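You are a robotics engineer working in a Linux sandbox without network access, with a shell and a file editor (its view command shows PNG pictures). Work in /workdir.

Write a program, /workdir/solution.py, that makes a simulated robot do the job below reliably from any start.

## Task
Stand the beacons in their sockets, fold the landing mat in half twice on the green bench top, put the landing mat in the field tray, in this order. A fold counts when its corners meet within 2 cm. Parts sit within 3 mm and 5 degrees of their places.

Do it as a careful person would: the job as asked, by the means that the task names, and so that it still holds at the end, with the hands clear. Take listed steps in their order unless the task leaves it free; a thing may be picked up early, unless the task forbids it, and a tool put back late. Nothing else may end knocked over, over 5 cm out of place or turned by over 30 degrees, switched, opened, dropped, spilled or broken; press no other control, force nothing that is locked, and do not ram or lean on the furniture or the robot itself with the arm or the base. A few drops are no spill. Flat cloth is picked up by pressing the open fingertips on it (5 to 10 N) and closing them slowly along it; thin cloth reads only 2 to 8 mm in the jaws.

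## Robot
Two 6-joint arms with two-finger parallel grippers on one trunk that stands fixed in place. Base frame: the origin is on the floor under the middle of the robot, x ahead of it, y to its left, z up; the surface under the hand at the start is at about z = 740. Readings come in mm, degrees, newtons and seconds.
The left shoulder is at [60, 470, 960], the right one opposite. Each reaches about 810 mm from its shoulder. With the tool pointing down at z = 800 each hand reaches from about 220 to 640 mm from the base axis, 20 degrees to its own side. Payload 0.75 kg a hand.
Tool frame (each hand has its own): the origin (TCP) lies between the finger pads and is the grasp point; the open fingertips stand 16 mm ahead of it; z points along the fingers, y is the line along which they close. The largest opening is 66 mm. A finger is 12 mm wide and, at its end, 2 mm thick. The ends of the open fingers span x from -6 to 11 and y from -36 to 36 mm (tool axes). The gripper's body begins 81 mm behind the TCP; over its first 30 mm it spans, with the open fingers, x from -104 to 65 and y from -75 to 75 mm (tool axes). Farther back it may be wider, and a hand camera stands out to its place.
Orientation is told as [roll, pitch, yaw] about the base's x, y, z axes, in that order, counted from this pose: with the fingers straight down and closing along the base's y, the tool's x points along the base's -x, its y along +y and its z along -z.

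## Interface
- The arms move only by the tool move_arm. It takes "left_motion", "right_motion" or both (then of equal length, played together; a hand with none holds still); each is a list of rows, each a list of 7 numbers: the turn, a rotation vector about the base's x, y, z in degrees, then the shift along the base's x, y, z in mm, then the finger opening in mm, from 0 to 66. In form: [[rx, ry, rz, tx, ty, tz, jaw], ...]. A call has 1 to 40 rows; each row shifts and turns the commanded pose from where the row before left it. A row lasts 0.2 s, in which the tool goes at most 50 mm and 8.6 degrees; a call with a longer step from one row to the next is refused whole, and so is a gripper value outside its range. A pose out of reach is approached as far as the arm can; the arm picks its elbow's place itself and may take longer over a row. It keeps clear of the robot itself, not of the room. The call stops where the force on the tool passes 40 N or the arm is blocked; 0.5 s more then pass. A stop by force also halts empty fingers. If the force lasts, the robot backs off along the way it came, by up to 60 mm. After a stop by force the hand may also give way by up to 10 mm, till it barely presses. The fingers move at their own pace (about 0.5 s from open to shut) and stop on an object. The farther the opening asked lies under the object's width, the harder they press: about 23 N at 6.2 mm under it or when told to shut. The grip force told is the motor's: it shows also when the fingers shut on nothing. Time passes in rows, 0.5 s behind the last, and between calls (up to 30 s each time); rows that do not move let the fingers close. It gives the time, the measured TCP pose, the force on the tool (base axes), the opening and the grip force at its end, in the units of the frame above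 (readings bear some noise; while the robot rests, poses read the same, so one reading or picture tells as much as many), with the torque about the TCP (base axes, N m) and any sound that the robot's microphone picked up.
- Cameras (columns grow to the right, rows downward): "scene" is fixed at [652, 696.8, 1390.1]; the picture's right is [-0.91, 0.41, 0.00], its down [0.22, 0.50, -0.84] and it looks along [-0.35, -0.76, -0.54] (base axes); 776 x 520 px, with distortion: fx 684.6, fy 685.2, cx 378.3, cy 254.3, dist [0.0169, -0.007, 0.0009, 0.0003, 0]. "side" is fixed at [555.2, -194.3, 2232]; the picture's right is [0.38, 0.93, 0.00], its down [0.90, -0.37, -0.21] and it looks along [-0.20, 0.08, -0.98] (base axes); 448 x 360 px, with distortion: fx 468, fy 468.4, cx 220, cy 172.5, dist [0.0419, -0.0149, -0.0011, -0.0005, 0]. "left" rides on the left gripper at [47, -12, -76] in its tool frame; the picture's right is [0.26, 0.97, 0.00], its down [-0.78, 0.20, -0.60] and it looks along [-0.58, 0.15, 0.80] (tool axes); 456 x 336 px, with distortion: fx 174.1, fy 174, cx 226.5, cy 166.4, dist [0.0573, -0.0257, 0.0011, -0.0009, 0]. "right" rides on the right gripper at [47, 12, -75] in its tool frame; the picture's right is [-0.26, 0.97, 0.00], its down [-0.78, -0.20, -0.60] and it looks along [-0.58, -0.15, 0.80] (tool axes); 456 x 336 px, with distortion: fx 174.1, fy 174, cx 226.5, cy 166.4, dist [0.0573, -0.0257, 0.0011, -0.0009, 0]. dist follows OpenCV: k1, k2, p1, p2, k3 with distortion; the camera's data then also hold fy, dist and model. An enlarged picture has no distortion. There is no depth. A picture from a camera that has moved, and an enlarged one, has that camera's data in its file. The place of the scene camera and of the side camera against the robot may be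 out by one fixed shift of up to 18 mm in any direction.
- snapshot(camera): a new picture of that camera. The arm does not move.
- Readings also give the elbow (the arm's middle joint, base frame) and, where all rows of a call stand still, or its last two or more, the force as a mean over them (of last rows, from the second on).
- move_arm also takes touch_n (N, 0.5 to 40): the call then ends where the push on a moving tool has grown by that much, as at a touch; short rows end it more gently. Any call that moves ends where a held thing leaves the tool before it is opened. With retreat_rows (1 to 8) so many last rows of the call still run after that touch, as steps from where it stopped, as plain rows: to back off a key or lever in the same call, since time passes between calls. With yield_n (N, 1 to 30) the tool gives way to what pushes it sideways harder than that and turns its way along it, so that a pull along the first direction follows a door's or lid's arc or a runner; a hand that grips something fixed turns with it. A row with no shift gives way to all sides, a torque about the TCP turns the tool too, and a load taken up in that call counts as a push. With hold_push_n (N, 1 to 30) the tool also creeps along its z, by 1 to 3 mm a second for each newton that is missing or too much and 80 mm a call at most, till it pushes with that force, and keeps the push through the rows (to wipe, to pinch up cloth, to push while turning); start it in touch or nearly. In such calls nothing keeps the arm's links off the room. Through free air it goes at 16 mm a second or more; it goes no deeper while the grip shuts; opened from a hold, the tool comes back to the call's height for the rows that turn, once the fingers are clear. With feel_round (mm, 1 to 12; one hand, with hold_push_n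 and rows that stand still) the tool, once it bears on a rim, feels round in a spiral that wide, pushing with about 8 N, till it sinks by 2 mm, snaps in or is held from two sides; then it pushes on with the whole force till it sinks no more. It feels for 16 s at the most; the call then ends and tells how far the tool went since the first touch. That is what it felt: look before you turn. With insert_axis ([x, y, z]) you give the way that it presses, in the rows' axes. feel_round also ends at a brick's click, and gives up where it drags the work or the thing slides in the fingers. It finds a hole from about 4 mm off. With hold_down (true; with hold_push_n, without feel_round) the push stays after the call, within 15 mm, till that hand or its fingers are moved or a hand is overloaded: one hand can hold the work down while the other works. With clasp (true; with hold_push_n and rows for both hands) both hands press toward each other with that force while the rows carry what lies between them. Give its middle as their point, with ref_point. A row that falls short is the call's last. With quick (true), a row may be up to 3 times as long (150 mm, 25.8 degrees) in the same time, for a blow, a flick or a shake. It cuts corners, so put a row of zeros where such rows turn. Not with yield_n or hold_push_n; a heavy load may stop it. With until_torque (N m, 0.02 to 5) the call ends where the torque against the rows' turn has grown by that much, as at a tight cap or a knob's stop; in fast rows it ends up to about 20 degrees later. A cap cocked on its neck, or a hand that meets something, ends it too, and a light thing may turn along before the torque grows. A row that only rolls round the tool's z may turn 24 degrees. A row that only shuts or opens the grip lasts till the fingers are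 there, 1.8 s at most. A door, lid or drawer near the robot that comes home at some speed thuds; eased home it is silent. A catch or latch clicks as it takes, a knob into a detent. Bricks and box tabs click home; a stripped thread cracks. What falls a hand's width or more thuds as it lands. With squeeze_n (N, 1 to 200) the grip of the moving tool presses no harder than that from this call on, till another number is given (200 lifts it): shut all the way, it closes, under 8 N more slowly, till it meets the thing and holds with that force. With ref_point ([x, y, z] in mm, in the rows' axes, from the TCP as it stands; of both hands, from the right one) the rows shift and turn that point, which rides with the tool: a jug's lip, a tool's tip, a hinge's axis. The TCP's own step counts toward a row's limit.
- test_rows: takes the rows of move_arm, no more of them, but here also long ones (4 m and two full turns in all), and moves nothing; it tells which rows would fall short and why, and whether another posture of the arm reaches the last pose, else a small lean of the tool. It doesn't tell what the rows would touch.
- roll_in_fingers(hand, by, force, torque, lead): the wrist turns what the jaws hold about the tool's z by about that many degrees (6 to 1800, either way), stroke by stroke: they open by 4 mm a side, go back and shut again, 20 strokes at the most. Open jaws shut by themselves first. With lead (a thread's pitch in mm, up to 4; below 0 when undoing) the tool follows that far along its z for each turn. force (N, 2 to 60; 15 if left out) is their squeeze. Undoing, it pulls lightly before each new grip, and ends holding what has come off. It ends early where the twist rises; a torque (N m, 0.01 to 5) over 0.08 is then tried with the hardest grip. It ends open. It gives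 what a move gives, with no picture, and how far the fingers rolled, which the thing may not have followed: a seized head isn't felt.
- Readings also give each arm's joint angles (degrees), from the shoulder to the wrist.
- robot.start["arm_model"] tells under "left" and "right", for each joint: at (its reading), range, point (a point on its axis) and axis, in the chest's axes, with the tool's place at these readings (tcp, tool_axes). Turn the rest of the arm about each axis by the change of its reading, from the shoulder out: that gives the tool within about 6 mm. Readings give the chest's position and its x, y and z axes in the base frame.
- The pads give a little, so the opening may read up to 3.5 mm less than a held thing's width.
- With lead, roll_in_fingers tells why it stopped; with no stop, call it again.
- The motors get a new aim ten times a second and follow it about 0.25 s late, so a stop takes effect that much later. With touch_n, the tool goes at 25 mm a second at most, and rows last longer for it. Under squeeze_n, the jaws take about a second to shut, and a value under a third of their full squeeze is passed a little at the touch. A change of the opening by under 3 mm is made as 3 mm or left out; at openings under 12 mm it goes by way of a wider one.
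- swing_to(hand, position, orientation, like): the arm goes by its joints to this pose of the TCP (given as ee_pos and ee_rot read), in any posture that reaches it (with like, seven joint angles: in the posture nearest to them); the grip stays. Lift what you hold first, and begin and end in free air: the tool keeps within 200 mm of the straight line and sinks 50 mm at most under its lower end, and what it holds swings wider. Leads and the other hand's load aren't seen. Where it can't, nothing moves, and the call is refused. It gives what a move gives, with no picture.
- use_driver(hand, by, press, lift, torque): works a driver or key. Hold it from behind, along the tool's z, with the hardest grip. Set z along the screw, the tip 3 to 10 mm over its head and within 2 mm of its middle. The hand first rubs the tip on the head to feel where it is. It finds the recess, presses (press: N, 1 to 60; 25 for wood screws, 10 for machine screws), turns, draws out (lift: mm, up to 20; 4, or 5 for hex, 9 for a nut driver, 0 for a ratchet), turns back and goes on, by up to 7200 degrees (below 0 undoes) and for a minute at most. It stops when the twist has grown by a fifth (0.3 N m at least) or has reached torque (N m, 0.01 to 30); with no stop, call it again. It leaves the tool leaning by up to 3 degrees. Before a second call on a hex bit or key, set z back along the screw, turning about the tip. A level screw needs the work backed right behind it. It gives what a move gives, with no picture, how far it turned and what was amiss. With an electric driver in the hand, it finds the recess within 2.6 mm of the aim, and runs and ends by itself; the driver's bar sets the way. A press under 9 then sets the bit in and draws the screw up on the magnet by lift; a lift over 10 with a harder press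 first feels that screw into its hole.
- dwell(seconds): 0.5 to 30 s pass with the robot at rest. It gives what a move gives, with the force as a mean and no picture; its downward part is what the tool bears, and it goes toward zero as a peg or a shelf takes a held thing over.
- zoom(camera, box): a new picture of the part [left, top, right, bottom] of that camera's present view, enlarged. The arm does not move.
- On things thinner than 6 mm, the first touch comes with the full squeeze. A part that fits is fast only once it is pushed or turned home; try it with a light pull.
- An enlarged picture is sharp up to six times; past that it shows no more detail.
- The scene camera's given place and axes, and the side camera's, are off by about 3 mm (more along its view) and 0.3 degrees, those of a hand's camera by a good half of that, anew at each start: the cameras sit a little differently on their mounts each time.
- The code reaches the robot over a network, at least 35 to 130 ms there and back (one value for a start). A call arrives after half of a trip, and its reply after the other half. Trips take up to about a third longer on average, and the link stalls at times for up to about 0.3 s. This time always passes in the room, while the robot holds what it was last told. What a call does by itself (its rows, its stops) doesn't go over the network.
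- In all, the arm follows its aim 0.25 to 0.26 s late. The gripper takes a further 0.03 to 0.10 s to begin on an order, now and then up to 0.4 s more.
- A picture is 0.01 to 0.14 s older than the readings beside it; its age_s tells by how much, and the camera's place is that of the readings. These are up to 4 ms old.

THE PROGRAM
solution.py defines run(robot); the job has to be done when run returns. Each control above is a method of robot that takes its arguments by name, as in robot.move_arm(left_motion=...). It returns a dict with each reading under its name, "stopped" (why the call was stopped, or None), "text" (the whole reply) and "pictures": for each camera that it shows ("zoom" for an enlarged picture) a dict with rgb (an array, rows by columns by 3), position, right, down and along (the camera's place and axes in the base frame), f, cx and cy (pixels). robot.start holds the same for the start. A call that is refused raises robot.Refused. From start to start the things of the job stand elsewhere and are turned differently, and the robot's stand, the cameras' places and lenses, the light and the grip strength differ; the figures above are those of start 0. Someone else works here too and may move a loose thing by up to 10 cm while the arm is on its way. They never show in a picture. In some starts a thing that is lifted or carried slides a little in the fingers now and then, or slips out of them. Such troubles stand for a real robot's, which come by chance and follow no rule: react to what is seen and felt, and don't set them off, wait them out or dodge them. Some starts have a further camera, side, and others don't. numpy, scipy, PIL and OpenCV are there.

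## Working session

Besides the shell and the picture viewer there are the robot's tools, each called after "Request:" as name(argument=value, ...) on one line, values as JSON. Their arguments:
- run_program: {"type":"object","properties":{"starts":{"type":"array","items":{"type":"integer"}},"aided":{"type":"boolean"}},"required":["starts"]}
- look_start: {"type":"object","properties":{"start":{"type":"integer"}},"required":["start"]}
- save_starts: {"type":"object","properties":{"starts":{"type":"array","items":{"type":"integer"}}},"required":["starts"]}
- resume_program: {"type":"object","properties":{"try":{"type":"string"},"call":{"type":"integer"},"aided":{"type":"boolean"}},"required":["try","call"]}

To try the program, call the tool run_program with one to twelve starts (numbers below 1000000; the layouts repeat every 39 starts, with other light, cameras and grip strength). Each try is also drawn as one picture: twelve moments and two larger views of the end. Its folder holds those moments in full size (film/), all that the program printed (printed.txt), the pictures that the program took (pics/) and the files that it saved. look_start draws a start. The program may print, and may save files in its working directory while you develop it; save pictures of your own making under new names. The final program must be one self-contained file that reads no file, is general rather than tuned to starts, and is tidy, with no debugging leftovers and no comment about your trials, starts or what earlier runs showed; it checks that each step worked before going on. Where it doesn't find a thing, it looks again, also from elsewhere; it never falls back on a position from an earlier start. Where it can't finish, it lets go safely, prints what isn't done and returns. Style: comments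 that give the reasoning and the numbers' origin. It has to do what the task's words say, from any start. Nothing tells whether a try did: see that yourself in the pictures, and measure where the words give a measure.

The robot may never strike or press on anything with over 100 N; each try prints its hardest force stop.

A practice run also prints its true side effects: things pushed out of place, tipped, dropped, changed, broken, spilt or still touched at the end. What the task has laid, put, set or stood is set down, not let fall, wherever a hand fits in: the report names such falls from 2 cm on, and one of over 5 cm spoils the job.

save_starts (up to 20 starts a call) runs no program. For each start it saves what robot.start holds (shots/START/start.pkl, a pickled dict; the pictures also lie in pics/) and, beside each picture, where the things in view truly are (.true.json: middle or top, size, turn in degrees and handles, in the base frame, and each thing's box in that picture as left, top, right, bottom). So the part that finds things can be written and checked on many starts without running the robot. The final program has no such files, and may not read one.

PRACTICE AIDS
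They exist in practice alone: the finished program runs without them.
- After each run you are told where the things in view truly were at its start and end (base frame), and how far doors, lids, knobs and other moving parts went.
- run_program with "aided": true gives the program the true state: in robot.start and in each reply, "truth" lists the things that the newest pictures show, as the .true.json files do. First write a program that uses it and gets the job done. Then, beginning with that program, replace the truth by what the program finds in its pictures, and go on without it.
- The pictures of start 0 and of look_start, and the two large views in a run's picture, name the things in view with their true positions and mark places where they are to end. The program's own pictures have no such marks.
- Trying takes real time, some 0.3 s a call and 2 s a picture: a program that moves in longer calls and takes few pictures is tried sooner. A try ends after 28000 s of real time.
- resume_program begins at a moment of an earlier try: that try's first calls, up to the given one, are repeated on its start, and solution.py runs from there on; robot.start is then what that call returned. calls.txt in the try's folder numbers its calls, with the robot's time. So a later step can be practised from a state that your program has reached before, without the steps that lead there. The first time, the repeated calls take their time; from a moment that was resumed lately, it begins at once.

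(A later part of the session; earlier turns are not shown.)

```bash
cd /workdir && for r in 037 038 039 040; do echo "=== run $r"; grep -n "MIDLINE =" dev/old_60_$r.py; for s in 1 17 3 6 7 20 11 14 16 19 24 33; do f=runs/${r}_start$s/log.txt; [ -f $f ] && (echo -n "s$s "; grep -hE "^(HANG1|HALF)" $f | sed -E 's/, /,/g; s/\[\[[^]]*\],\[[^]]*\],//; s/far.*//' | cut -c1-90 | tr '\n' ' '; grep -hE "^FOLD1" $f | sed 's/, /,/g' | cut -c1-50; echo); done | grep -v '^$'; done
```

```text
=== run 037
6:MIDLINE = -50.0        # y of the strip's middle: both hands can reach it
s1 HANG1 [273,-215,52],[252,112,59]] tips [[235,111,372],[235,-210,362]]  HALF [319,-214,4],[311,105,3]] tips [[504,115,153],[503,-218,154]]  FOLD1 err [7,1,-1] [-5,0,7] open 0.43
s17 HANG1 [280,-223,83],[241,123,113]] tips [[250,103,175],[246,-207,170]]  FOLD1 err [-90,-4,0] [-80,-6,0] open 0.44
s3 HANG1 [256,-213,50],[251,129,60]] tips [[237,111,372],[235,-210,366]]  HALF [266,-215,11],[278,121,0]] tips [[502,112,152],[502,-214,153]]  FOLD1 err [14,-2,4] [-9,6,13] open 0.47
s6 HANG1 [276,-233,95],[251,104,64]] tips [[250,103,175],[249,-207,177]]  FOLD1 err [-59,19,4] [-36,21,-1] open 0.42
s7 HANG1 [266,-220,66],[264,109,66]] tips [[234,111,371],[236,-210,364]]  HALF [322,-212,3],[368,106,8]] tips [[503,113,153],[502,-216,155]]  FOLD1 err [-1,2,4] [20,-1,0] open 0.43
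s20 HANG1 [283,-232,75],[247,101,101]] tips [[248,100,176],[247,-207,170]]  FOLD1 err [-87,49,-11] [-72,10,-1] open 0.41
s11 HANG1 [265,-210,52],[259,123,65]] tips [[235,110,373],[233,-209,362]]  HALF [310,-230,3],[289,99,0]] tips [[503,116,150],[502,-216,156]]  FOLD1 err [-1,-3,10] [4,12,16] open 0.44
s14 HANG1 [270,-232,67],[249,117,64]] tips [[248,103,176],[248,-207,176]]  FOLD1 err [-36,9,2] [-76,-6,0] open 0.47
s16 HANG1 [281,-212,72],[214,116,72]] tips [[233,114,374],[237,-213,375]]  HALF [337,-197,24],[288,132,1]] tips [[505,116,153],[502,-215,152]]  FOLD1 err [6,-5,13] [-21,15,-15] open 0.41
s19 HANG1 [267,-232,60],[228,118,56]] tips [[246,108,174],[247,-210,177]]  FOLD1 err [-4,7,1] [-63,-5,0] open 0.39
s24 HANG1 [269,-222,63],[244,122,62]] tips [[235,110,372],[235,-212,364]]  HALF [297,-230,7],[294,108,0]] tips [[504,117,153],[501,-215,155]]  FOLD1 err [4,1,10] [2,3,0] open 0.45
s33 HANG1 [289,-230,77],[255,113,70]] tips [[248,107,175],[250,-208,175]]  FOLD1 err [-37,21,0] [-51,11,0] open 0.44
=== run 038
6:MIDLINE = 118.0        # y of the strip's middle: both hands can reach its right end
s1 HANG1 [270,-32,72],[241,294,100]] tips [[231,276,346],[229,-44,347]]  HALF [331,-34,0],[377,310,0]] tips [[566,281,119],[568,-43,118]]  FOLD1 err [4,-4,1] [-24,16,0] open 0.4
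s17 
s3 HANG1 [258,-33,74],[257,311,104]] tips [[233,275,347],[228,-44,345]]  HALF [347,-39,4],[377,304,2]] tips [[564,285,119],[569,-44,115]]  FOLD1 err [7,-8,2] [0,-1,0] open 0.38
s6 HANG1 [268,-23,101],[241,282,128]] tips [[232,277,345],[231,-46,346]]  HALF [383,-19,10],[452,238,0]] tips [[568,280,118],[568,-44,109]]  FOLD1 err [-152,59,0] [-73,-43,0] open 0.38
s7 HANG1 [263,-25,106],[271,268,121]] tips [[228,278,345],[231,-46,344]]  HALF [387,-35,11],[426,285,16]] tips [[565,280,116],[567,-41,119]]  FOLD1 err [-114,-11,-12] [-73,-14,0] open 0.4
s20 HANG1 [262,-27,102],[251,270,106]] tips [[231,279,345],[230,-47,344]]  HALF [367,-27,0],[444,275,0]] tips [[567,283,116],[565,-41,117]]  FOLD1 err [-120,3,0] [-6,-3,1] open 0.34
s11 HANG1 [268,-39,64],[243,301,95]] tips [[229,276,346],[232,-44,347]]  HALF [326,-29,4],[368,308,0]] tips [[569,287,118],[569,-47,118]]  FOLD1 err [2,-3,1] [10,6,1] open 0.41
s14 HANG1 [257,-33,83],[256,294,103]] tips [[232,278,346],[230,-47,347]]  HALF [350,-31,0],[423,289,5]] tips [[566,283,118],[566,-45,114]]  FOLD1 err [-109,8,-16] [-1,1,0] open 0.31
s16 HANG1 [272,-58,74],[258,271,68]] tips [[234,276,345],[231,-44,346]]  HALF [334,-63,0],[337,269,0]] tips [[564,281,118],[569,-43,118]]  FOLD1 err [-30,2,1] [7,-1,5] open 0.4
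s19 HANG1 [265,-56,67],[248,266,64]] tips [[230,279,346],[230,-45,348]]  HALF [329,-63,0],[338,272,8]] tips [[566,284,116],[565,-47,113]]  FOLD1 err [2,-4,-1] [6,-4,3] open 0.39
s24 
s33 HANG1 [276,-21,105],[221,265,118]] tips [[231,276,345],[230,-46,346]]  HALF [408,14,10],[415,289,13]] tips [[567,280,118],[568,-41,119]]  FOLD1 err [-107,-8,-7] [-57,-58,-3] open 0.42
=== run 039
6:MIDLINE = 60.0         # y of the strip's middle: both hands can reach its right end
s1 HANG1 [257,-132,58],[251,201,47]] tips [[231,219,343],[230,-103,347]]  HALF [305,-117,0],[329,209,6]] tips [[559,225,122],[560,-105,114]]  FOLD1 err [9,3,6] [17,-5,0] open 0.43
s17 HANG1 [252,-124,56],[247,203,53]] tips [[230,222,343],[230,-107,346]]  HALF [318,-119,0],[328,205,0]] tips [[562,226,120],[560,-104,115]]  FOLD1 err [-4,9,3] [6,-5,0] open 0.39
s3 HANG1 [245,-128,58],[246,204,35]] tips [[229,220,343],[228,-105,349]]  HALF [319,-123,3],[336,218,13]] tips [[560,227,123],[561,-107,121]]  FOLD1 err [11,13,-8] [9,-5,-1] open 0.42
s6 HANG1 [291,-124,101],[240,141,65]] tips [[232,214,343],[233,-101,349]]  HALF [383,-105,0],[357,189,17]] tips [[560,225,121],[560,-101,111]]  FOLD1 err [-9,0,9] [1,19,6] open 0.38
s7 HANG1 [250,-139,52],[267,202,38]] tips [[230,218,344],[229,-105,347]]  HALF [302,-129,0],[353,210,5]] tips [[561,226,119],[563,-103,116]]  FOLD1 err [-25,16,15] [6,3,1] open 0.41
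s20 HANG1 [265,-136,54],[226,195,38]] tips [[228,220,343],[230,-102,347]]  HALF [297,-118,6],[307,211,3]] tips [[565,223,115],[559,-101,114]]  FOLD1 err [10,2,5] [-7,1,0] open 0.4
s11 HANG1 [254,-125,42],[252,208,34]] tips [[232,217,344],[230,-103,349]]  HALF [298,-116,0],[297,212,6]] tips [[559,228,119],[563,-104,117]]  FOLD1 err [3,10,5] [12,-4,0] open 0.45
s14 HANG1 [259,-132,57],[252,195,37]] tips [[231,219,343],[228,-102,350]]  HALF [303,-127,0],[306,202,7]] tips [[562,224,118],[564,-103,113]]  FOLD1 err [-6,-5,2] [-2,9,0] open 0.4
s16 HANG1 [281,-127,47],[253,186,35]] tips [[231,217,343],[231,-105,348]]  HALF [311,-125,1],[324,179,0]] tips [[561,226,118],[560,-102,115]]  FOLD1 err [5,18,16] [26,4,3] open 0.43
s19 HANG1 [264,-131,57],[244,195,40]] tips [[230,219,343],[229,-104,349]]  HALF [305,-126,0],[307,213,4]] tips [[561,228,118],[561,-104,115]]  FOLD1 err [0,-1,8] [-14,8,0] open 0.4
s24 HANG1 [312,-123,123],[251,164,37]] tips [[231,215,344],[230,-100,348]]  HALF [425,-134,0],[335,181,7]] tips [[562,226,121],[562,-99,118]]  FOLD1 err [10,4,6] [-34,40,8] open 0.36
s33 HANG1 [290,-141,87],[235,175,46]] tips [[229,218,344],[229,-102,348]]  HALF [345,-149,0],[317,193,5]] tips [[561,223,119],[562,-102,115]]  FOLD1 err [0,-2,9] [11,22,1] open 0.41
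=== run 040
6:MIDLINE = 120.0        # y of the strip's middle: as far left as the right hand can lay it
s1 HANG1 [272,-64,56],[263,252,51]] tips [[232,277,346],[231,-40,346]]  HALF [308,-55,8],[350,248,0]] tips [[559,286,118],[562,-43,117]]  FOLD1 err [-46,10,2] [27,14,-4] open 0.41
s17 HANG1 [258,-69,55],[256,260,44]] tips [[232,279,346],[230,-43,346]]  HALF [325,-64,3],[329,267,16]] tips [[561,285,119],[561,-43,114]]  FOLD1 err [5,3,4] [6,-2,0] open 0.41
s3 HANG1 [241,-56,47],[250,272,38]] tips [[232,277,349],[230,-41,348]]  HALF [300,-60,14],[300,261,0]] tips [[560,285,118],[561,-45,114]]  FOLD1 err [4,-1,14] [7,1,-4] open 0.44
s6 HANG1 [275,-61,62],[260,246,48]] tips [[232,278,345],[231,-42,345]]  HALF [315,-60,0],[338,273,18]] tips [[561,283,119],[562,-42,114]]  FOLD1 err [6,-2,6] [-3,6,1] open 0.38
s7 HANG1 [261,-61,52],[273,262,41]] tips [[232,278,348],[230,-40,345]]  HALF [305,-59,2],[320,271,25]] tips [[558,286,114],[561,-44,116]]  FOLD1 err [0,-7,2] [16,2,1] open 0.41
s20 HANG1 [285,-52,52],[266,256,41]] tips [[229,278,345],[230,-39,347]]  HALF [304,-54,0],[364,242,1]] tips [[561,281,115],[559,-44,113]]  FOLD1 err [-24,38,17] [9,10,1] open 0.43
s11 HANG1 [261,-68,43],[246,259,30]] tips [[230,278,347],[230,-43,348]]  HALF [289,-66,9],[289,260,0]] tips [[561,287,116],[561,-44,116]]  FOLD1 err [5,6,5] [2,2,1] open 0.44
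s14 HANG1 [270,-69,58],[249,269,39]] tips [[231,281,345],[230,-44,348]]  HALF [312,-71,3],[312,271,14]] tips [[560,289,116],[563,-45,118]]  FOLD1 err [-13,1,7] [10,-4,0] open 0.43
s16 HANG1 [273,-44,88],[258,277,93]] tips [[232,279,346],[232,-43,347]]  HALF [375,-35,16],[382,290,9]] tips [[560,285,116],[559,-42,112]]  FOLD1 err [-79,-33,-5] [19,7,1] open 0.34
s19 HANG1 [259,-66,51],[251,261,40]] tips [[229,280,347],[229,-41,347]]  HALF [318,-73,13],[308,248,0]] tips [[561,284,115],[564,-42,120]]  FOLD1 err [4,5,1] [5,-1,0] open 0.44
s24 HANG1 [281,-57,58],[246,265,38]] tips [[231,278,347],[230,-42,348]]  HALF [310,-67,0],[304,265,10]] tips [[561,288,118],[562,-43,119]]  FOLD1 err [10,1,11] [2,1,1] open 0.4
s33 HANG1 [273,-66,46],[244,251,33]] tips [[230,274,345],[230,-42,347]]  HALF [305,-61,0],[339,263,23]] tips [[561,286,119],[564,-42,117]]  FOLD1 err [23,0,1] [-1,4,0] open 0.41
```

```bash
cd /workdir && for r in 039 040 041; do echo "=== run $r"; for s in 1 17 3 6 7 20 11 14 16 19 24 33; do f=runs/${r}_start$s/log.txt; [ -f $f ] && (echo -n "s$s slides $(awk '/HANG1/{exit} /^SLIDE/{n++} END{print n+0}' $f) pinches $(awk '/HANG1/{exit} /^PINCH/{n++} END{print n+0}' $f) "; grep -hE "^(HANG1)" $f | sed -E 's/, /,/g; s/tips.*//' | cut -c1-90 | tr '\n' ' '; awk '/HANG1/{exit} /^PINCH/{print}' $f | sed -E 's/, /,/g; s/,\[[^]]*\]//g; s/PINCH//' | tr '\n' ' '; echo); done | grep -v '^$'; done
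```

```text
=== run 039
s1 slides 0 pinches 1 HANG1 [[237,229,350],[227,-127,342],[257,-132,58],[251,201,47]]   [('left',1.5,21.4,15),('right',1.8,20.6,14)] 
s17 slides 0 pinches 1 HANG1 [[228,231,348],[228,-124,341],[252,-124,56],[247,203,53]]   [('left',1.5,22.1,13),('right',1.8,21.8,12)] 
s3 slides 0 pinches 1 HANG1 [[232,233,348],[213,-112,345],[245,-128,58],[246,204,35]]   [('left',1.6,19.5,14),('right',1.6,20.0,13)] 
s6 slides 0 pinches 2 HANG1 [[235,225,350],[230,-112,345],[291,-124,101],[240,141,65]]   [('left',1.6,19.1,16),('right',0.0,18.8,17)]  [('right',1.9,19.3,18)] 
s7 slides 0 pinches 1 HANG1 [[236,232,346],[226,-117,343],[250,-139,52],[267,202,38]]   [('left',1.5,19.0,14),('right',1.6,20.0,16)] 
s20 slides 0 pinches 1 HANG1 [[223,226,350],[224,-114,329],[265,-136,54],[226,195,38]]   [('left',1.9,20.0,16),('right',1.9,19.7,16)] 
s11 slides 0 pinches 1 HANG1 [[228,221,348],[232,-123,349],[254,-125,42],[252,208,34]]   [('left',1.7,19.6,14),('right',1.7,19.4,16)] 
s14 slides 0 pinches 1 HANG1 [[228,226,347],[218,-111,344],[259,-132,57],[252,195,37]]   [('left',1.6,17.1,16),('right',1.6,18.2,15)] 
s16 slides 0 pinches 1 HANG1 [[233,226,342],[232,-118,342],[281,-127,47],[253,186,35]]   [('left',1.3,19.8,15),('right',1.6,20.5,15)] 
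s19 slides 0 pinches 1 HANG1 [[225,223,348],[216,-115,342],[264,-131,57],[244,195,40]]   [('left',1.8,23.2,12),('right',1.6,23.6,15)] 
s24 slides 0 pinches 3 HANG1 [[227,221,351],[230,-111,335],[312,-123,123],[251,164,37]]   [('left',1.6,19.3,15),('right',0.0,26.0,14)]  [('right',0.0,25.8,20)]  [('right',1.8,19.9,20)] 
s33 slides 0 pinches 2 HANG1 [[224,223,345],[223,-110,330],[290,-141,87],[235,175,46]]   [('left',1.7,22.7,13),('right',0.0,16.0,15)]  [('right',1.7,23.0,20)] 
=== run 040
s1 slides 0 pinches 1 HANG1 [[239,286,357],[221,-59,339],[272,-64,56],[263,252,51]]   [('left',1.5,21.0,15),('right',1.5,21.1,15)] 
s17 slides 0 pinches 1 HANG1 [[232,289,354],[231,-62,342],[258,-69,55],[256,260,44]]   [('left',1.8,21.9,15),('right',1.8,21.8,14)] 
s3 slides 0 pinches 1 HANG1 [[235,293,356],[215,-46,342],[241,-56,47],[250,272,38]]   [('left',1.6,20.2,18),('right',1.6,20.0,15)] 
s6 slides 2 pinches 1 HANG1 [[235,290,351],[226,-59,334],[275,-61,62],[260,246,48]]   [('left',1.6,18.6,17),('right',1.6,18.1,15)] 
s7 slides 0 pinches 1 HANG1 [[240,293,355],[224,-51,340],[261,-61,52],[273,262,41]]   [('left',1.6,19.9,14),('right',1.6,19.9,17)] 
s20 slides 0 pinches 1 HANG1 [[225,281,355],[222,-51,335],[285,-52,52],[266,256,41]]   [('left',1.9,19.8,17),('right',1.5,20.7,18)] 
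s11 slides 0 pinches 1 HANG1 [[227,283,348],[231,-63,349],[261,-68,43],[246,259,30]]   [('left',1.3,18.7,13),('right',1.7,19.2,16)] 
s14 slides 0 pinches 1 HANG1 [[229,288,354],[229,-55,342],[270,-69,58],[249,269,39]]   [('left',1.6,17.4,14),('right',1.6,17.8,13)] 
s16 slides 0 pinches 2 HANG1 [[234,281,359],[234,-62,338],[273,-44,88],[258,277,93]]   [('left',0.0,25.8,16),('right',1.8,19.5,16)]  [('left',1.8,20.2,16)] 
s19 slides 0 pinches 1 HANG1 [[224,283,357],[225,-59,343],[259,-66,51],[251,261,40]]   [('left',1.8,23.1,16),('right',1.8,23.5,15)] 
s24 slides 0 pinches 1 HANG1 [[227,284,350],[221,-54,347],[281,-57,58],[246,265,38]]   [('left',1.6,20.0,14),('right',1.6,19.7,16)] 
s33 slides 1 pinches 1 HANG1 [[227,280,350],[223,-54,341],[273,-66,46],[244,251,33]]   [('left',1.4,22.9,13),('right',1.7,22.6,17)] 
=== run 041
s1 slides 0 pinches 2 HANG1 [[234,112,361],[222,-239,330],[258,-207,74],[231,129,117]]   [('left',0.0,17.0,18),('right',1.5,20.8,14)]  [('left',1.8,20.8,18)] 
s17 slides 0 pinches 1 HANG1 [[228,116,363],[225,-240,329],[263,-222,54],[250,100,64]]   [('left',1.5,21.6,14),('right',1.8,22.0,12)] 
s3 slides 0 pinches 1 HANG1 [[232,119,362],[213,-224,330],[254,-212,36],[256,126,52]]   [('left',1.6,19.7,17),('right',1.6,19.7,15)] 
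s6 slides 2 pinches 1 HANG1 [[232,109,356],[227,-239,343],[269,-236,54],[260,77,43]]   [('left',1.6,18.8,16),('right',1.6,18.6,16)] 
s7 slides 0 pinches 2 HANG1 [[234,113,343],[228,-230,336],[292,-231,90],[256,69,51]]   [('left',1.6,19.8,15),('right',0.0,25.8,17)]  [('right',1.8,20.0,17)] 
s20 slides 0 pinches 2 HANG1 [[225,109,345],[229,-231,334],[316,-214,89],[247,53,35]]   [('left',1.5,20.0,15),('right',0.0,26.1,18)]  [('right',1.9,20.5,17)] 
s11 slides 0 pinches 1 HANG1 [[224,110,366],[231,-233,335],[292,-190,38],[250,115,46]]   [('left',1.7,19.2,15),('right',1.7,19.3,14)] 
s14 slides 0 pinches 1 HANG1 [[228,109,362],[223,-228,325],[264,-224,43],[248,102,50]]   [('left',1.6,18.4,15),('right',1.6,17.2,17)] 
s16 slides 0 pinches 2 HANG1 [[228,112,361],[227,-230,330],[280,-210,70],[250,97,71]]   [('left',1.6,20.0,13),('right',0.0,22.3,14)]  [('right',1.9,20.3,15)] 
s19 slides 0 pinches 1 HANG1 [[227,108,355],[229,-232,337],[250,-242,42],[247,94,38]]   [('left',1.3,23.5,14),('right',1.6,19.0,16)] 
s24 slides 0 pinches 1 HANG1 [[228,110,358],[219,-225,342],[273,-238,53],[243,87,40]]   [('left',1.8,19.8,14),('right',1.6,20.5,14)] 
s33 slides 1 pinches 2 HANG1 [[225,107,350],[220,-215,326],[264,-238,61],[245,74,51]]   [('left',1.7,22.1,15),('right',0.0,18.1,16)]  [('right',1.7,23.1,19)] 
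```

```bash
cd /workdir && for s in 1 11 14 19; do echo "== $s"; awk '/^DRAWN/{p=1} /rel B/{print; exit} p' runs/041_start$s/log.txt | grep -vE "TRUE|corner|fit" | sed 's/, /,/g' | cut -c1-330 | tail -9; done
```

```text
== 1
 271 t=280 l [449.2,14.6,786.8] [-7.7,-0.6,-4.3] F[-10,11,2] o1.8 g21 | r [325.8,-8.7,796.3] [-0.0,34.3,175.5] F[3,11,-4] o2.1 g21   
  TEXT 2 rows: right hand out of reach,approached as far as the arm can: row 1 (row 1: the arm would meet the robot's body; short by 14.0 mm and 0.0 degrees) / left joints allow a turn about the tool's z of: [210.0,-130.0] / right joints allow a turn about the tool's z of: [250.0,-100.0]
 272 t=281 l [450.3,7.0,782.0] [-9.9,-1.1,-4.4] F[2,-2,2] o1.8 g21 | r [325.9,-8.8,796.5] [-0.0,34.3,175.5] F[3,11,-4] o2.1 g21   
  TEXT 1 rows: right hand out of reach,approached as far as the arm can: row 1 (row 1: the arm would meet the robot's body; short by 32.0 mm and 0.0 degrees) / left joints allow a turn about the tool's z of: [210.0,-130.0] / right joints allow a turn about the tool's z of: [250.0,-100.0]
 273 t=282 l [448.1,9.9,762.7] [-11.8,-0.4,-4.7] F[4,-4,1] o1.8 g22 | r [326.0,-8.9,796.6] [-0.0,34.3,175.5] F[1,10,-4] o2.1 g21   
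  TEXT 1 rows: right hand out of reach,approached as far as the arm can: row 1 (row 1: the arm would meet the robot's body; short by 33.0 mm and 0.0 degrees) / left joints allow a turn about the tool's z of: [210.0,-130.0] / right joints allow a turn about the tool's z of: [250.0,-100.0]
 274 t=282 l [448.5,9.7,761.8] [-11.8,-0.4,-4.3] F[0,0,0] o1.8 g21 | r [326.1,-9.4,796.2] [-0.0,34.3,175.5] F[4,11,-4] o2.1 g21   
BEFORE2 [[336,5,23],[325,-17,0],[323,-19,3],[350,22,21]] tips [[448,6,6],[335,-10,43]] far 52 open 0.14
  rel B [[9,24,23],[-2,2,0],[-4,0,3],[23,41,21]] tips [8,9,43]
== 11
 204 t=195 l [415.2,-9.8,856.2] [-11.5,-0.9,-0.4] F[-10,13,0] o1.9 g20 | r [294.8,-17.3,871.6] [-0.6,22.3,179.2] F[3,10,-2] o1.7 g19   
AIM2 True [272,-75] true [[20,1],[9,3]]
 206 t=197 l [403.1,-69.3,777.2] [-24.3,-2.3,0.0] F[2,-3,3] o1.9 g19 | r [283.8,-72.2,792.8] [-2.2,23.0,178.0] F[-1,3,2] o1.7 g19   
  TEXT 1 rows: right hand out of reach,approached as far as the arm can: row 1 (row 1: the arm would meet the robot's body; short by 24.0 mm and 2.0 degrees) / left joints allow a turn about the tool's z of: [210.0,-130.0] / right joints allow a turn about the tool's z of: [250.0,0.0]
 207 t=198 l [402.8,-64.8,765.4] [-24.8,-0.5,-0.5] F[-2,1,3] o1.9 g19 | r [283.7,-73.3,789.4] [-2.0,22.8,178.1] F[-2,-4,2] o1.7 g19   
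  TEXT 1 rows: right hand out of reach,approached as far as the arm can: row 1 (row 1: the arm would meet the robot's body; short by 23.0 mm and 2.0 degrees) / right joints allow a turn about the tool's z of: [250.0,0.0]
 208 t=199 r [283.7,-73.3,789.3] [-2.0,22.8,178.1] F[-2,-4,3] o1.7 g19   
BEFORE2 [[282,-72,48],[294,-82,1],[282,-77,0],[280,-73,41]] tips [[403,-71,11],[290,-73,35]] far 41 open 0.19
  rel B [[10,3,48],[22,-7,1],[10,-2,0],[8,2,41]] tips [18,2,35]
== 14
 214 t=208 l [458.1,-80.3,790.7] [-50.7,-4.8,-4.1] F[-2,3,2] o1.9 g17 | r [340.8,-74.5,816.1] [-35.9,10.6,164.5] F[3,3,-2] o1.6 g18   
  TEXT 3 rows: right hand out of reach,approached as far as the arm can: row 1 (row 1: joint 6 at its end (1 is at the shoulder); short by 11.0 mm and 1.0 degrees) / left joints allow a turn about the tool's z of: [170.0,-180.0] / right joints allow a turn about the tool's z of: [360.0,-10.0]
 215 t=208 l [457.3,-81.8,780.7] [-51.9,-4.5,-3.8] F[-5,4,3] o1.9 g18 | r [342.1,-76.0,815.8] [-36.0,10.6,164.0] F[0,1,-1] o1.6 g18   
  TEXT 2 rows: right hand out of reach,approached as far as the arm can: row 1 (row 1: joint 6 at its end (1 is at the shoulder); short by 24.0 mm and 1.0 degrees) / left joints allow a turn about the tool's z of: [160.0,-180.0] / right joints allow a turn about the tool's z of: [360.0,-20.0]
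 216 t=209 l [458.7,-85.9,768.8] [-53.8,-5.0,-3.6] F[-9,8,4] o1.9 g18 | r [342.3,-76.5,815.5] [-36.0,10.6,163.9] F[1,0,0] o1.6 g17   
  TEXT 2 rows: right hand out of reach,approached as far as the arm can: row 1 (row 1: joint 6 at its end (1 is at the shoulder); short by 24.0 mm and 1.0 degrees) / left joints allow a turn about the tool's z of: [160.0,-180.0] / right joints allow a turn about the tool's z of: [360.0,-20.0]
 217 t=210 l [457.8,-87.7,765.5] [-54.9,-4.9,-3.6] F[-9,8,4] o1.9 g17 | r [342.9,-77.6,814.1] [-35.7,11.1,164.1] F[1,-1,0] o1.6 g18   
BEFORE2 [[350,-67,68],[327,-74,1],[321,-93,0],[458,1,9]] tips [[458,-101,16],[348,-69,61]] far 165 open 0.19
  rel B [[25,23,68],[2,16,1],[-4,-3,0],[133,91,9]] tips [23,21,61]
== 19
 201 t=211 l [429.4,-79.4,804.7] [-36.9,1.4,-2.0] F[4,-4,2] o1.8 g23 | r [307.8,-76.6,820.1] [-34.6,12.6,170.4] F[3,5,-3] o1.8 g24   
  TEXT 4 rows: right hand out of reach,approached as far as the arm can: row 1 (row 1: joint 6 at its end (1 is at the shoulder); short by 12.0 mm and 1.0 degrees) / left joints allow a turn about the tool's z of: [190.0,-150.0] / right joints allow a turn about the tool's z of: [360.0,-10.0]
 202 t=212 l [429.2,-80.1,786.7] [-41.1,1.6,-2.3] F[6,-8,0] o1.8 g23 | r [307.3,-77.0,819.7] [-35.0,12.3,170.1] F[3,4,-2] o1.8 g24   
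  TEXT 2 rows: right hand out of reach,approached as far as the arm can: row 1 (row 1: joint 6 at its end (1 is at the shoulder); short by 28.0 mm and 2.0 degrees) / left joints allow a turn about the tool's z of: [180.0,-160.0] / right joints allow a turn about the tool's z of: [360.0,-10.0]
 203 t=212 l [430.7,-88.3,783.4] [-49.2,0.4,-2.4] F[3,-4,1] o1.8 g23 | r [309.0,-78.4,819.5] [-35.0,12.2,169.7] F[2,2,-2] o1.8 g23   
  TEXT 2 rows: right hand out of reach,approached as far as the arm can: row 1 (row 1: joint 6 at its end (1 is at the shoulder); short by 28.0 mm and 2.0 degrees) / left joints allow a turn about the tool's z of: [180.0,-170.0] / right joints allow a turn about the tool's z of: [360.0,-10.0]
 204 t=213 l [429.4,-89.6,773.2] [-52.6,0.6,-2.9] F[1,-2,2] o1.8 g23 | r [309.3,-78.7,819.4] [-35.2,11.9,169.1] F[2,3,-1] o1.8 g23   
BEFORE2 [[311,-70,70],[307,-78,1],[298,-103,0],[429,-49,18]] tips [[429,-102,23],[314,-70,67]] far 142 open 0.17
  rel B [[16,28,70],[12,20,1],[3,-5,0],[134,49,18]] tips [19,28,67]
```

```bash
cd /workdir && for s in 3 14 19 24 6 11 7; do echo "== $s"; grep -hE "LEVEL" runs/041_start$s/log.txt | sed 's/, /,/g' | cut -c1-230; done
```

```text
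== 3
  LEVEL left z 3.8 off 1.0 [(3.0,25),(2.1,11),(1.4,12),(1.1,-32),(1.1,-34),(1.1,-35),(1.1,-32)]
  LEVEL right z 8.9 off 3.0 [(3.5,31),(2.7,8),(2.4,6),(1.6,3),(1.0,3),(0.5,-1),(0.0,-24)]
  LEVEL left z -1.1 off 1.0 [(3.0,8),(2.3,13),(1.5,32),(1.2,-38)]
  LEVEL right z 6.0 off -11.7 [(-0.2,5),(-1.0,-59),(-1.0,-43),(-1.0,-53)]
== 14
  LEVEL left z 2.5 off 1.7 [(3.2,4),(2.4,22),(1.6,0),(0.9,9),(0.7,-43),(0.7,-34)]
  LEVEL right z 5.7 off 3.4 [(3.3,32),(2.9,4),(2.2,9),(1.1,-1),(0.6,-3),(-0.1,-38)]
  LEVEL left z -1.9 off 2.1 [(2.8,39),(2.3,11),(1.5,20),(1.0,-20)]
  LEVEL right z 2.2 off -7.7 [(0.9,37),(0.3,-25),(0.3,-22),(0.3,-33)]
== 19
  LEVEL left z 3.9 off -0.7 [(2.8,28),(2.0,9),(1.3,20),(0.7,-25),(0.8,-16),(0.8,-17),(0.8,-20)]
  LEVEL right z 5.6 off 2.8 [(3.5,4),(2.9,6),(2.3,1),(1.5,5),(1.1,5),(0.1,-15),(-0.2,-25)]
  LEVEL left z -1.4 off 2.5 [(3.1,13),(2.4,12),(1.8,8),(1.3,11),(0.7,-41)]
  LEVEL right z 1.4 off -5.5 [(1.6,1),(1.0,-15),(0.0,-62),(-0.1,-52),(-0.1,-49)]
== 24
  LEVEL left z -0.8 off 0.2 [(2.5,-12),(1.7,18),(1.0,-8),(0.7,-24),(0.7,-30),(0.7,-26)]
  LEVEL right z 4.9 off -0.0 [(2.7,12),(1.9,6),(1.3,9),(0.6,16),(-0.1,-5),(-0.6,-35)]
  LEVEL left z -2.9 off 2.0 [(2.6,11),(2.4,15),(1.4,42),(0.9,16),(0.2,11),(-0.3,-5),(-0.5,-24)]
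  LEVEL right z -1.2 off -3.2 [(2.0,34),(1.7,10),(1.0,3),(-0.0,-60),(-0.1,-61),(-0.1,-59),(-0.2,-51)]
== 6
  LEVEL left z 4.4 off 0.9 [(3.1,45),(2.2,-4),(1.7,20),(1.1,-34),(1.1,-39)]
  LEVEL right z 4.8 off 0.4 [(3.1,7),(2.5,7),(1.9,7),(1.1,9),(0.4,-18)]
  LEVEL left z -0.6 off 3.6 [(3.3,11),(2.7,15),(2.1,-4),(1.8,-11),(1.7,-33)]
  LEVEL right z 2.2 off -4.6 [(1.4,6),(0.9,4),(0.1,-52),(0.1,-49),(0.1,-47)]
  LEVEL right z 1.0 off 3.1 [(3.5,3),(2.7,-2),(2.1,5),(1.2,-1),(0.8,6),(0.0,-9),(-0.4,-26)]
  LEVEL right z 0.5 off 61.8 [(4.0,-7),(3.2,-10),(2.6,-8),(1.9,-6),(1.1,-6),(0.5,-45)]
  LEVEL right z 3.4 off 4.0 [(3.0,20),(2.4,10),(1.7,-8),(1.2,-37)]
== 11
  LEVEL left z 1.2 off 1.5 [(3.1,41),(2.3,16),(1.7,5),(0.9,6),(0.8,-20)]
  LEVEL right z 3.2 off -0.7 [(2.6,17),(2.0,12),(1.5,12),(0.8,-23),(0.8,-16)]
  LEVEL left z -0.1 off 2.7 [(3.0,15),(2.4,11),(1.6,17),(0.9,31),(0.7,-15),(0.2,-34)]
  LEVEL right z -0.1 off -1.7 [(2.1,-1),(1.5,-13),(0.6,-70),(0.5,-70),(0.5,-68),(0.5,-61)]
  LEVEL right z 4.1 off 3.9 [(3.6,5),(2.7,6),(2.4,4),(1.5,3),(0.6,2),(0.3,3),(-0.5,-41)]
  LEVEL right z 2.5 off 0.5 [(2.6,10),(2.1,15),(1.7,-24)]
  LEVEL right z 0.7 off 4.4 [(3.2,22),(2.5,23),(2.0,6),(1.4,4),(1.0,-3),(0.3,-45)]
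== 7
  LEVEL left z 2.9 off 1.5 [(2.9,51),(2.0,8),(2.0,13),(1.1,-41),(1.1,-41),(1.1,-30)]
  LEVEL right z 4.6 off 2.6 [(3.1,3),(2.4,6),(1.8,0),(1.1,4),(0.1,1),(-0.4,-34)]
  LEVEL right z 0.1 off 3.4 [(3.4,7),(2.8,7),(1.8,3),(1.2,7),(0.7,-2),(-0.1,-10),(-0.5,-34)]
  LEVEL left z 3.4 off 3.3 [(3.1,-23),(6.1,79),(6.0,13),(5.0,33),(4.4,19),(3.8,16),(3.2,5),(2.9,-30)]
  LEVEL right z 1.1 off -3.2 [(2.4,11),(1.8,7),(1.5,5),(0.3,-53),(0.2,-58),(0.2,-55),(0.1,-55),(0.1,-56)]
  LEVEL right z 2.2 off 4.1 [(3.8,4),(3.0,0),(2.6,7),(1.5,32),(1.1,3),(0.2,31),(-0.1,-32)]
  LEVEL right z -1.3 off -0.4 [(2.5,12),(2.0,21),(1.3,11),(0.8,17),(0.3,-25)]
  LEVEL right z 1.6 off 1.3 [(3.2,12),(2.6,17),(2.0,8),(1.5,-18)]
```

```bash
cd /workdir && for r in 024 027 028 029 030 035 036 037; do echo -n "run $r: "; grep -hoE "jaws=[^)]*\)" dev/old_60_$r.py 2>/dev/null | head -1 | tr '\n' ' '; for f in runs/${r}_start*/log.txt; do grep -m1 '^PINCH' $f; done | python3 -c "
import sys,ast
L=R=n=0
for l in sys.stdin:
    v=ast.literal_eval(l[6:].strip()); n+=1
    for e in v:
        if e[1]<0.3:
            if e[0]=='left': L+=1
            else: R+=1
print('n',n,'left fails',L,'right fails',R)"; done; for s in 7 20 16 33 1; do echo "== $s"; awk '/^PINCH/{print; exit} /LEVEL|edge d/{print}' runs/041_start$s/log.txt | sed 's/, /,/g' | cut -c1-200; done
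```

```text
run 024: n 12 left fails 0 right fails 0
run 027: jaws=54.0 if side == "left" else PINCH_JAWS) n 12 left fails 0 right fails 0
run 028: jaws=54.0 if side == "left" else PINCH_JAWS) n 12 left fails 0 right fails 0
run 029: jaws=54.0 if side == "left" else PINCH_JAWS) n 12 left fails 0 right fails 0
run 030: jaws=DEV['jaws1']) n 11 left fails 2 right fails 0
run 035: jaws={'left': 54.0, 'right': PINCH_JAWS}[side]) n 12 left fails 0 right fails 0
run 036: jaws={'left': 54.0, 'right': PINCH_JAWS}[side]) n 12 left fails 0 right fails 0
run 037: jaws={'left': 54.0, 'right': PINCH_JAWS}[side]) n 12 left fails 0 right fails 0
== 7
  edge d33 off -0.9
  edge d35 off -1.9
  LEVEL left z 2.9 off 1.5 [(2.9,51),(2.0,8),(2.0,13),(1.1,-41),(1.1,-41),(1.1,-30)]
  LEVEL right z 4.6 off 2.6 [(3.1,3),(2.4,6),(1.8,0),(1.1,4),(0.1,1),(-0.4,-34)]
PINCH [('left',1.6,19.8,15,[328,283,760]),('right',0.0,25.8,17,[339,-15,761])]
== 20
  edge d35 off -0.8
  LEVEL left z 4.4 off 0.8 [(2.3,34),(1.8,9),(1.0,15),(0.6,8),(0.7,-41),(0.4,-46),(0.4,-43)]
  LEVEL right z 3.7 off 3.5 [(3.1,5),(2.8,8),(2.0,16),(1.3,10),(0.3,12),(0.1,-14),(-0.6,-39)]
PINCH [('left',1.5,20.0,15,[338,245,758]),('right',0.0,26.1,18,[327,-49,756])]
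== 16
  edge d42 off -0.2
  edge d44 off -0.8
  LEVEL left z 3.5 off -1.5 [(2.9,27),(2.2,11),(1.5,-20),(1.5,-19),(1.4,-31),(1.4,-19),(1.4,-23),(1.4,-30)]
  LEVEL right z 4.6 off 2.2 [(3.6,11),(3.0,7),(2.3,9),(1.3,8),(0.6,4),(-0.0,4),(-0.6,-3),(-0.9,-38)]
PINCH [('left',1.6,20.0,13,[270,285,759]),('right',0.0,22.3,14,[343,-6,758])]
== 33
  edge d35 off -1.6
  edge d37 off -2.7
  LEVEL left z 2.9 off 1.3 [(2.8,28),(2.3,9),(1.6,20),(0.9,9),(0.4,-55),(0.3,-44),(0.3,-33)]
  LEVEL right z 5.8 off 1.5 [(3.1,12),(2.3,7),(1.6,24),(1.0,5),(0.3,25),(-0.2,-10),(-0.8,-35)]
PINCH [('left',1.7,22.1,15,[319,314,759]),('right',0.0,18.1,16,[287,11,756])]
== 1
  edge d42 off -1.5
  edge d44 off -0.3
  LEVEL left z 0.7 off 2.2 [(3.3,15),(2.3,17),(2.0,26),(1.1,-17),(0.7,-42),(0.6,-35),(0.6,-29)]
  LEVEL right z -2.7 off 5.0 [(3.5,32),(3.0,2),(2.5,7),(1.5,0),(1.0,10),(0.5,1),(-0.4,-38)]
PINCH [('left',0.0,17.0,18,[325,205,759]),('right',1.5,20.8,14,[363,-91,755])]
```

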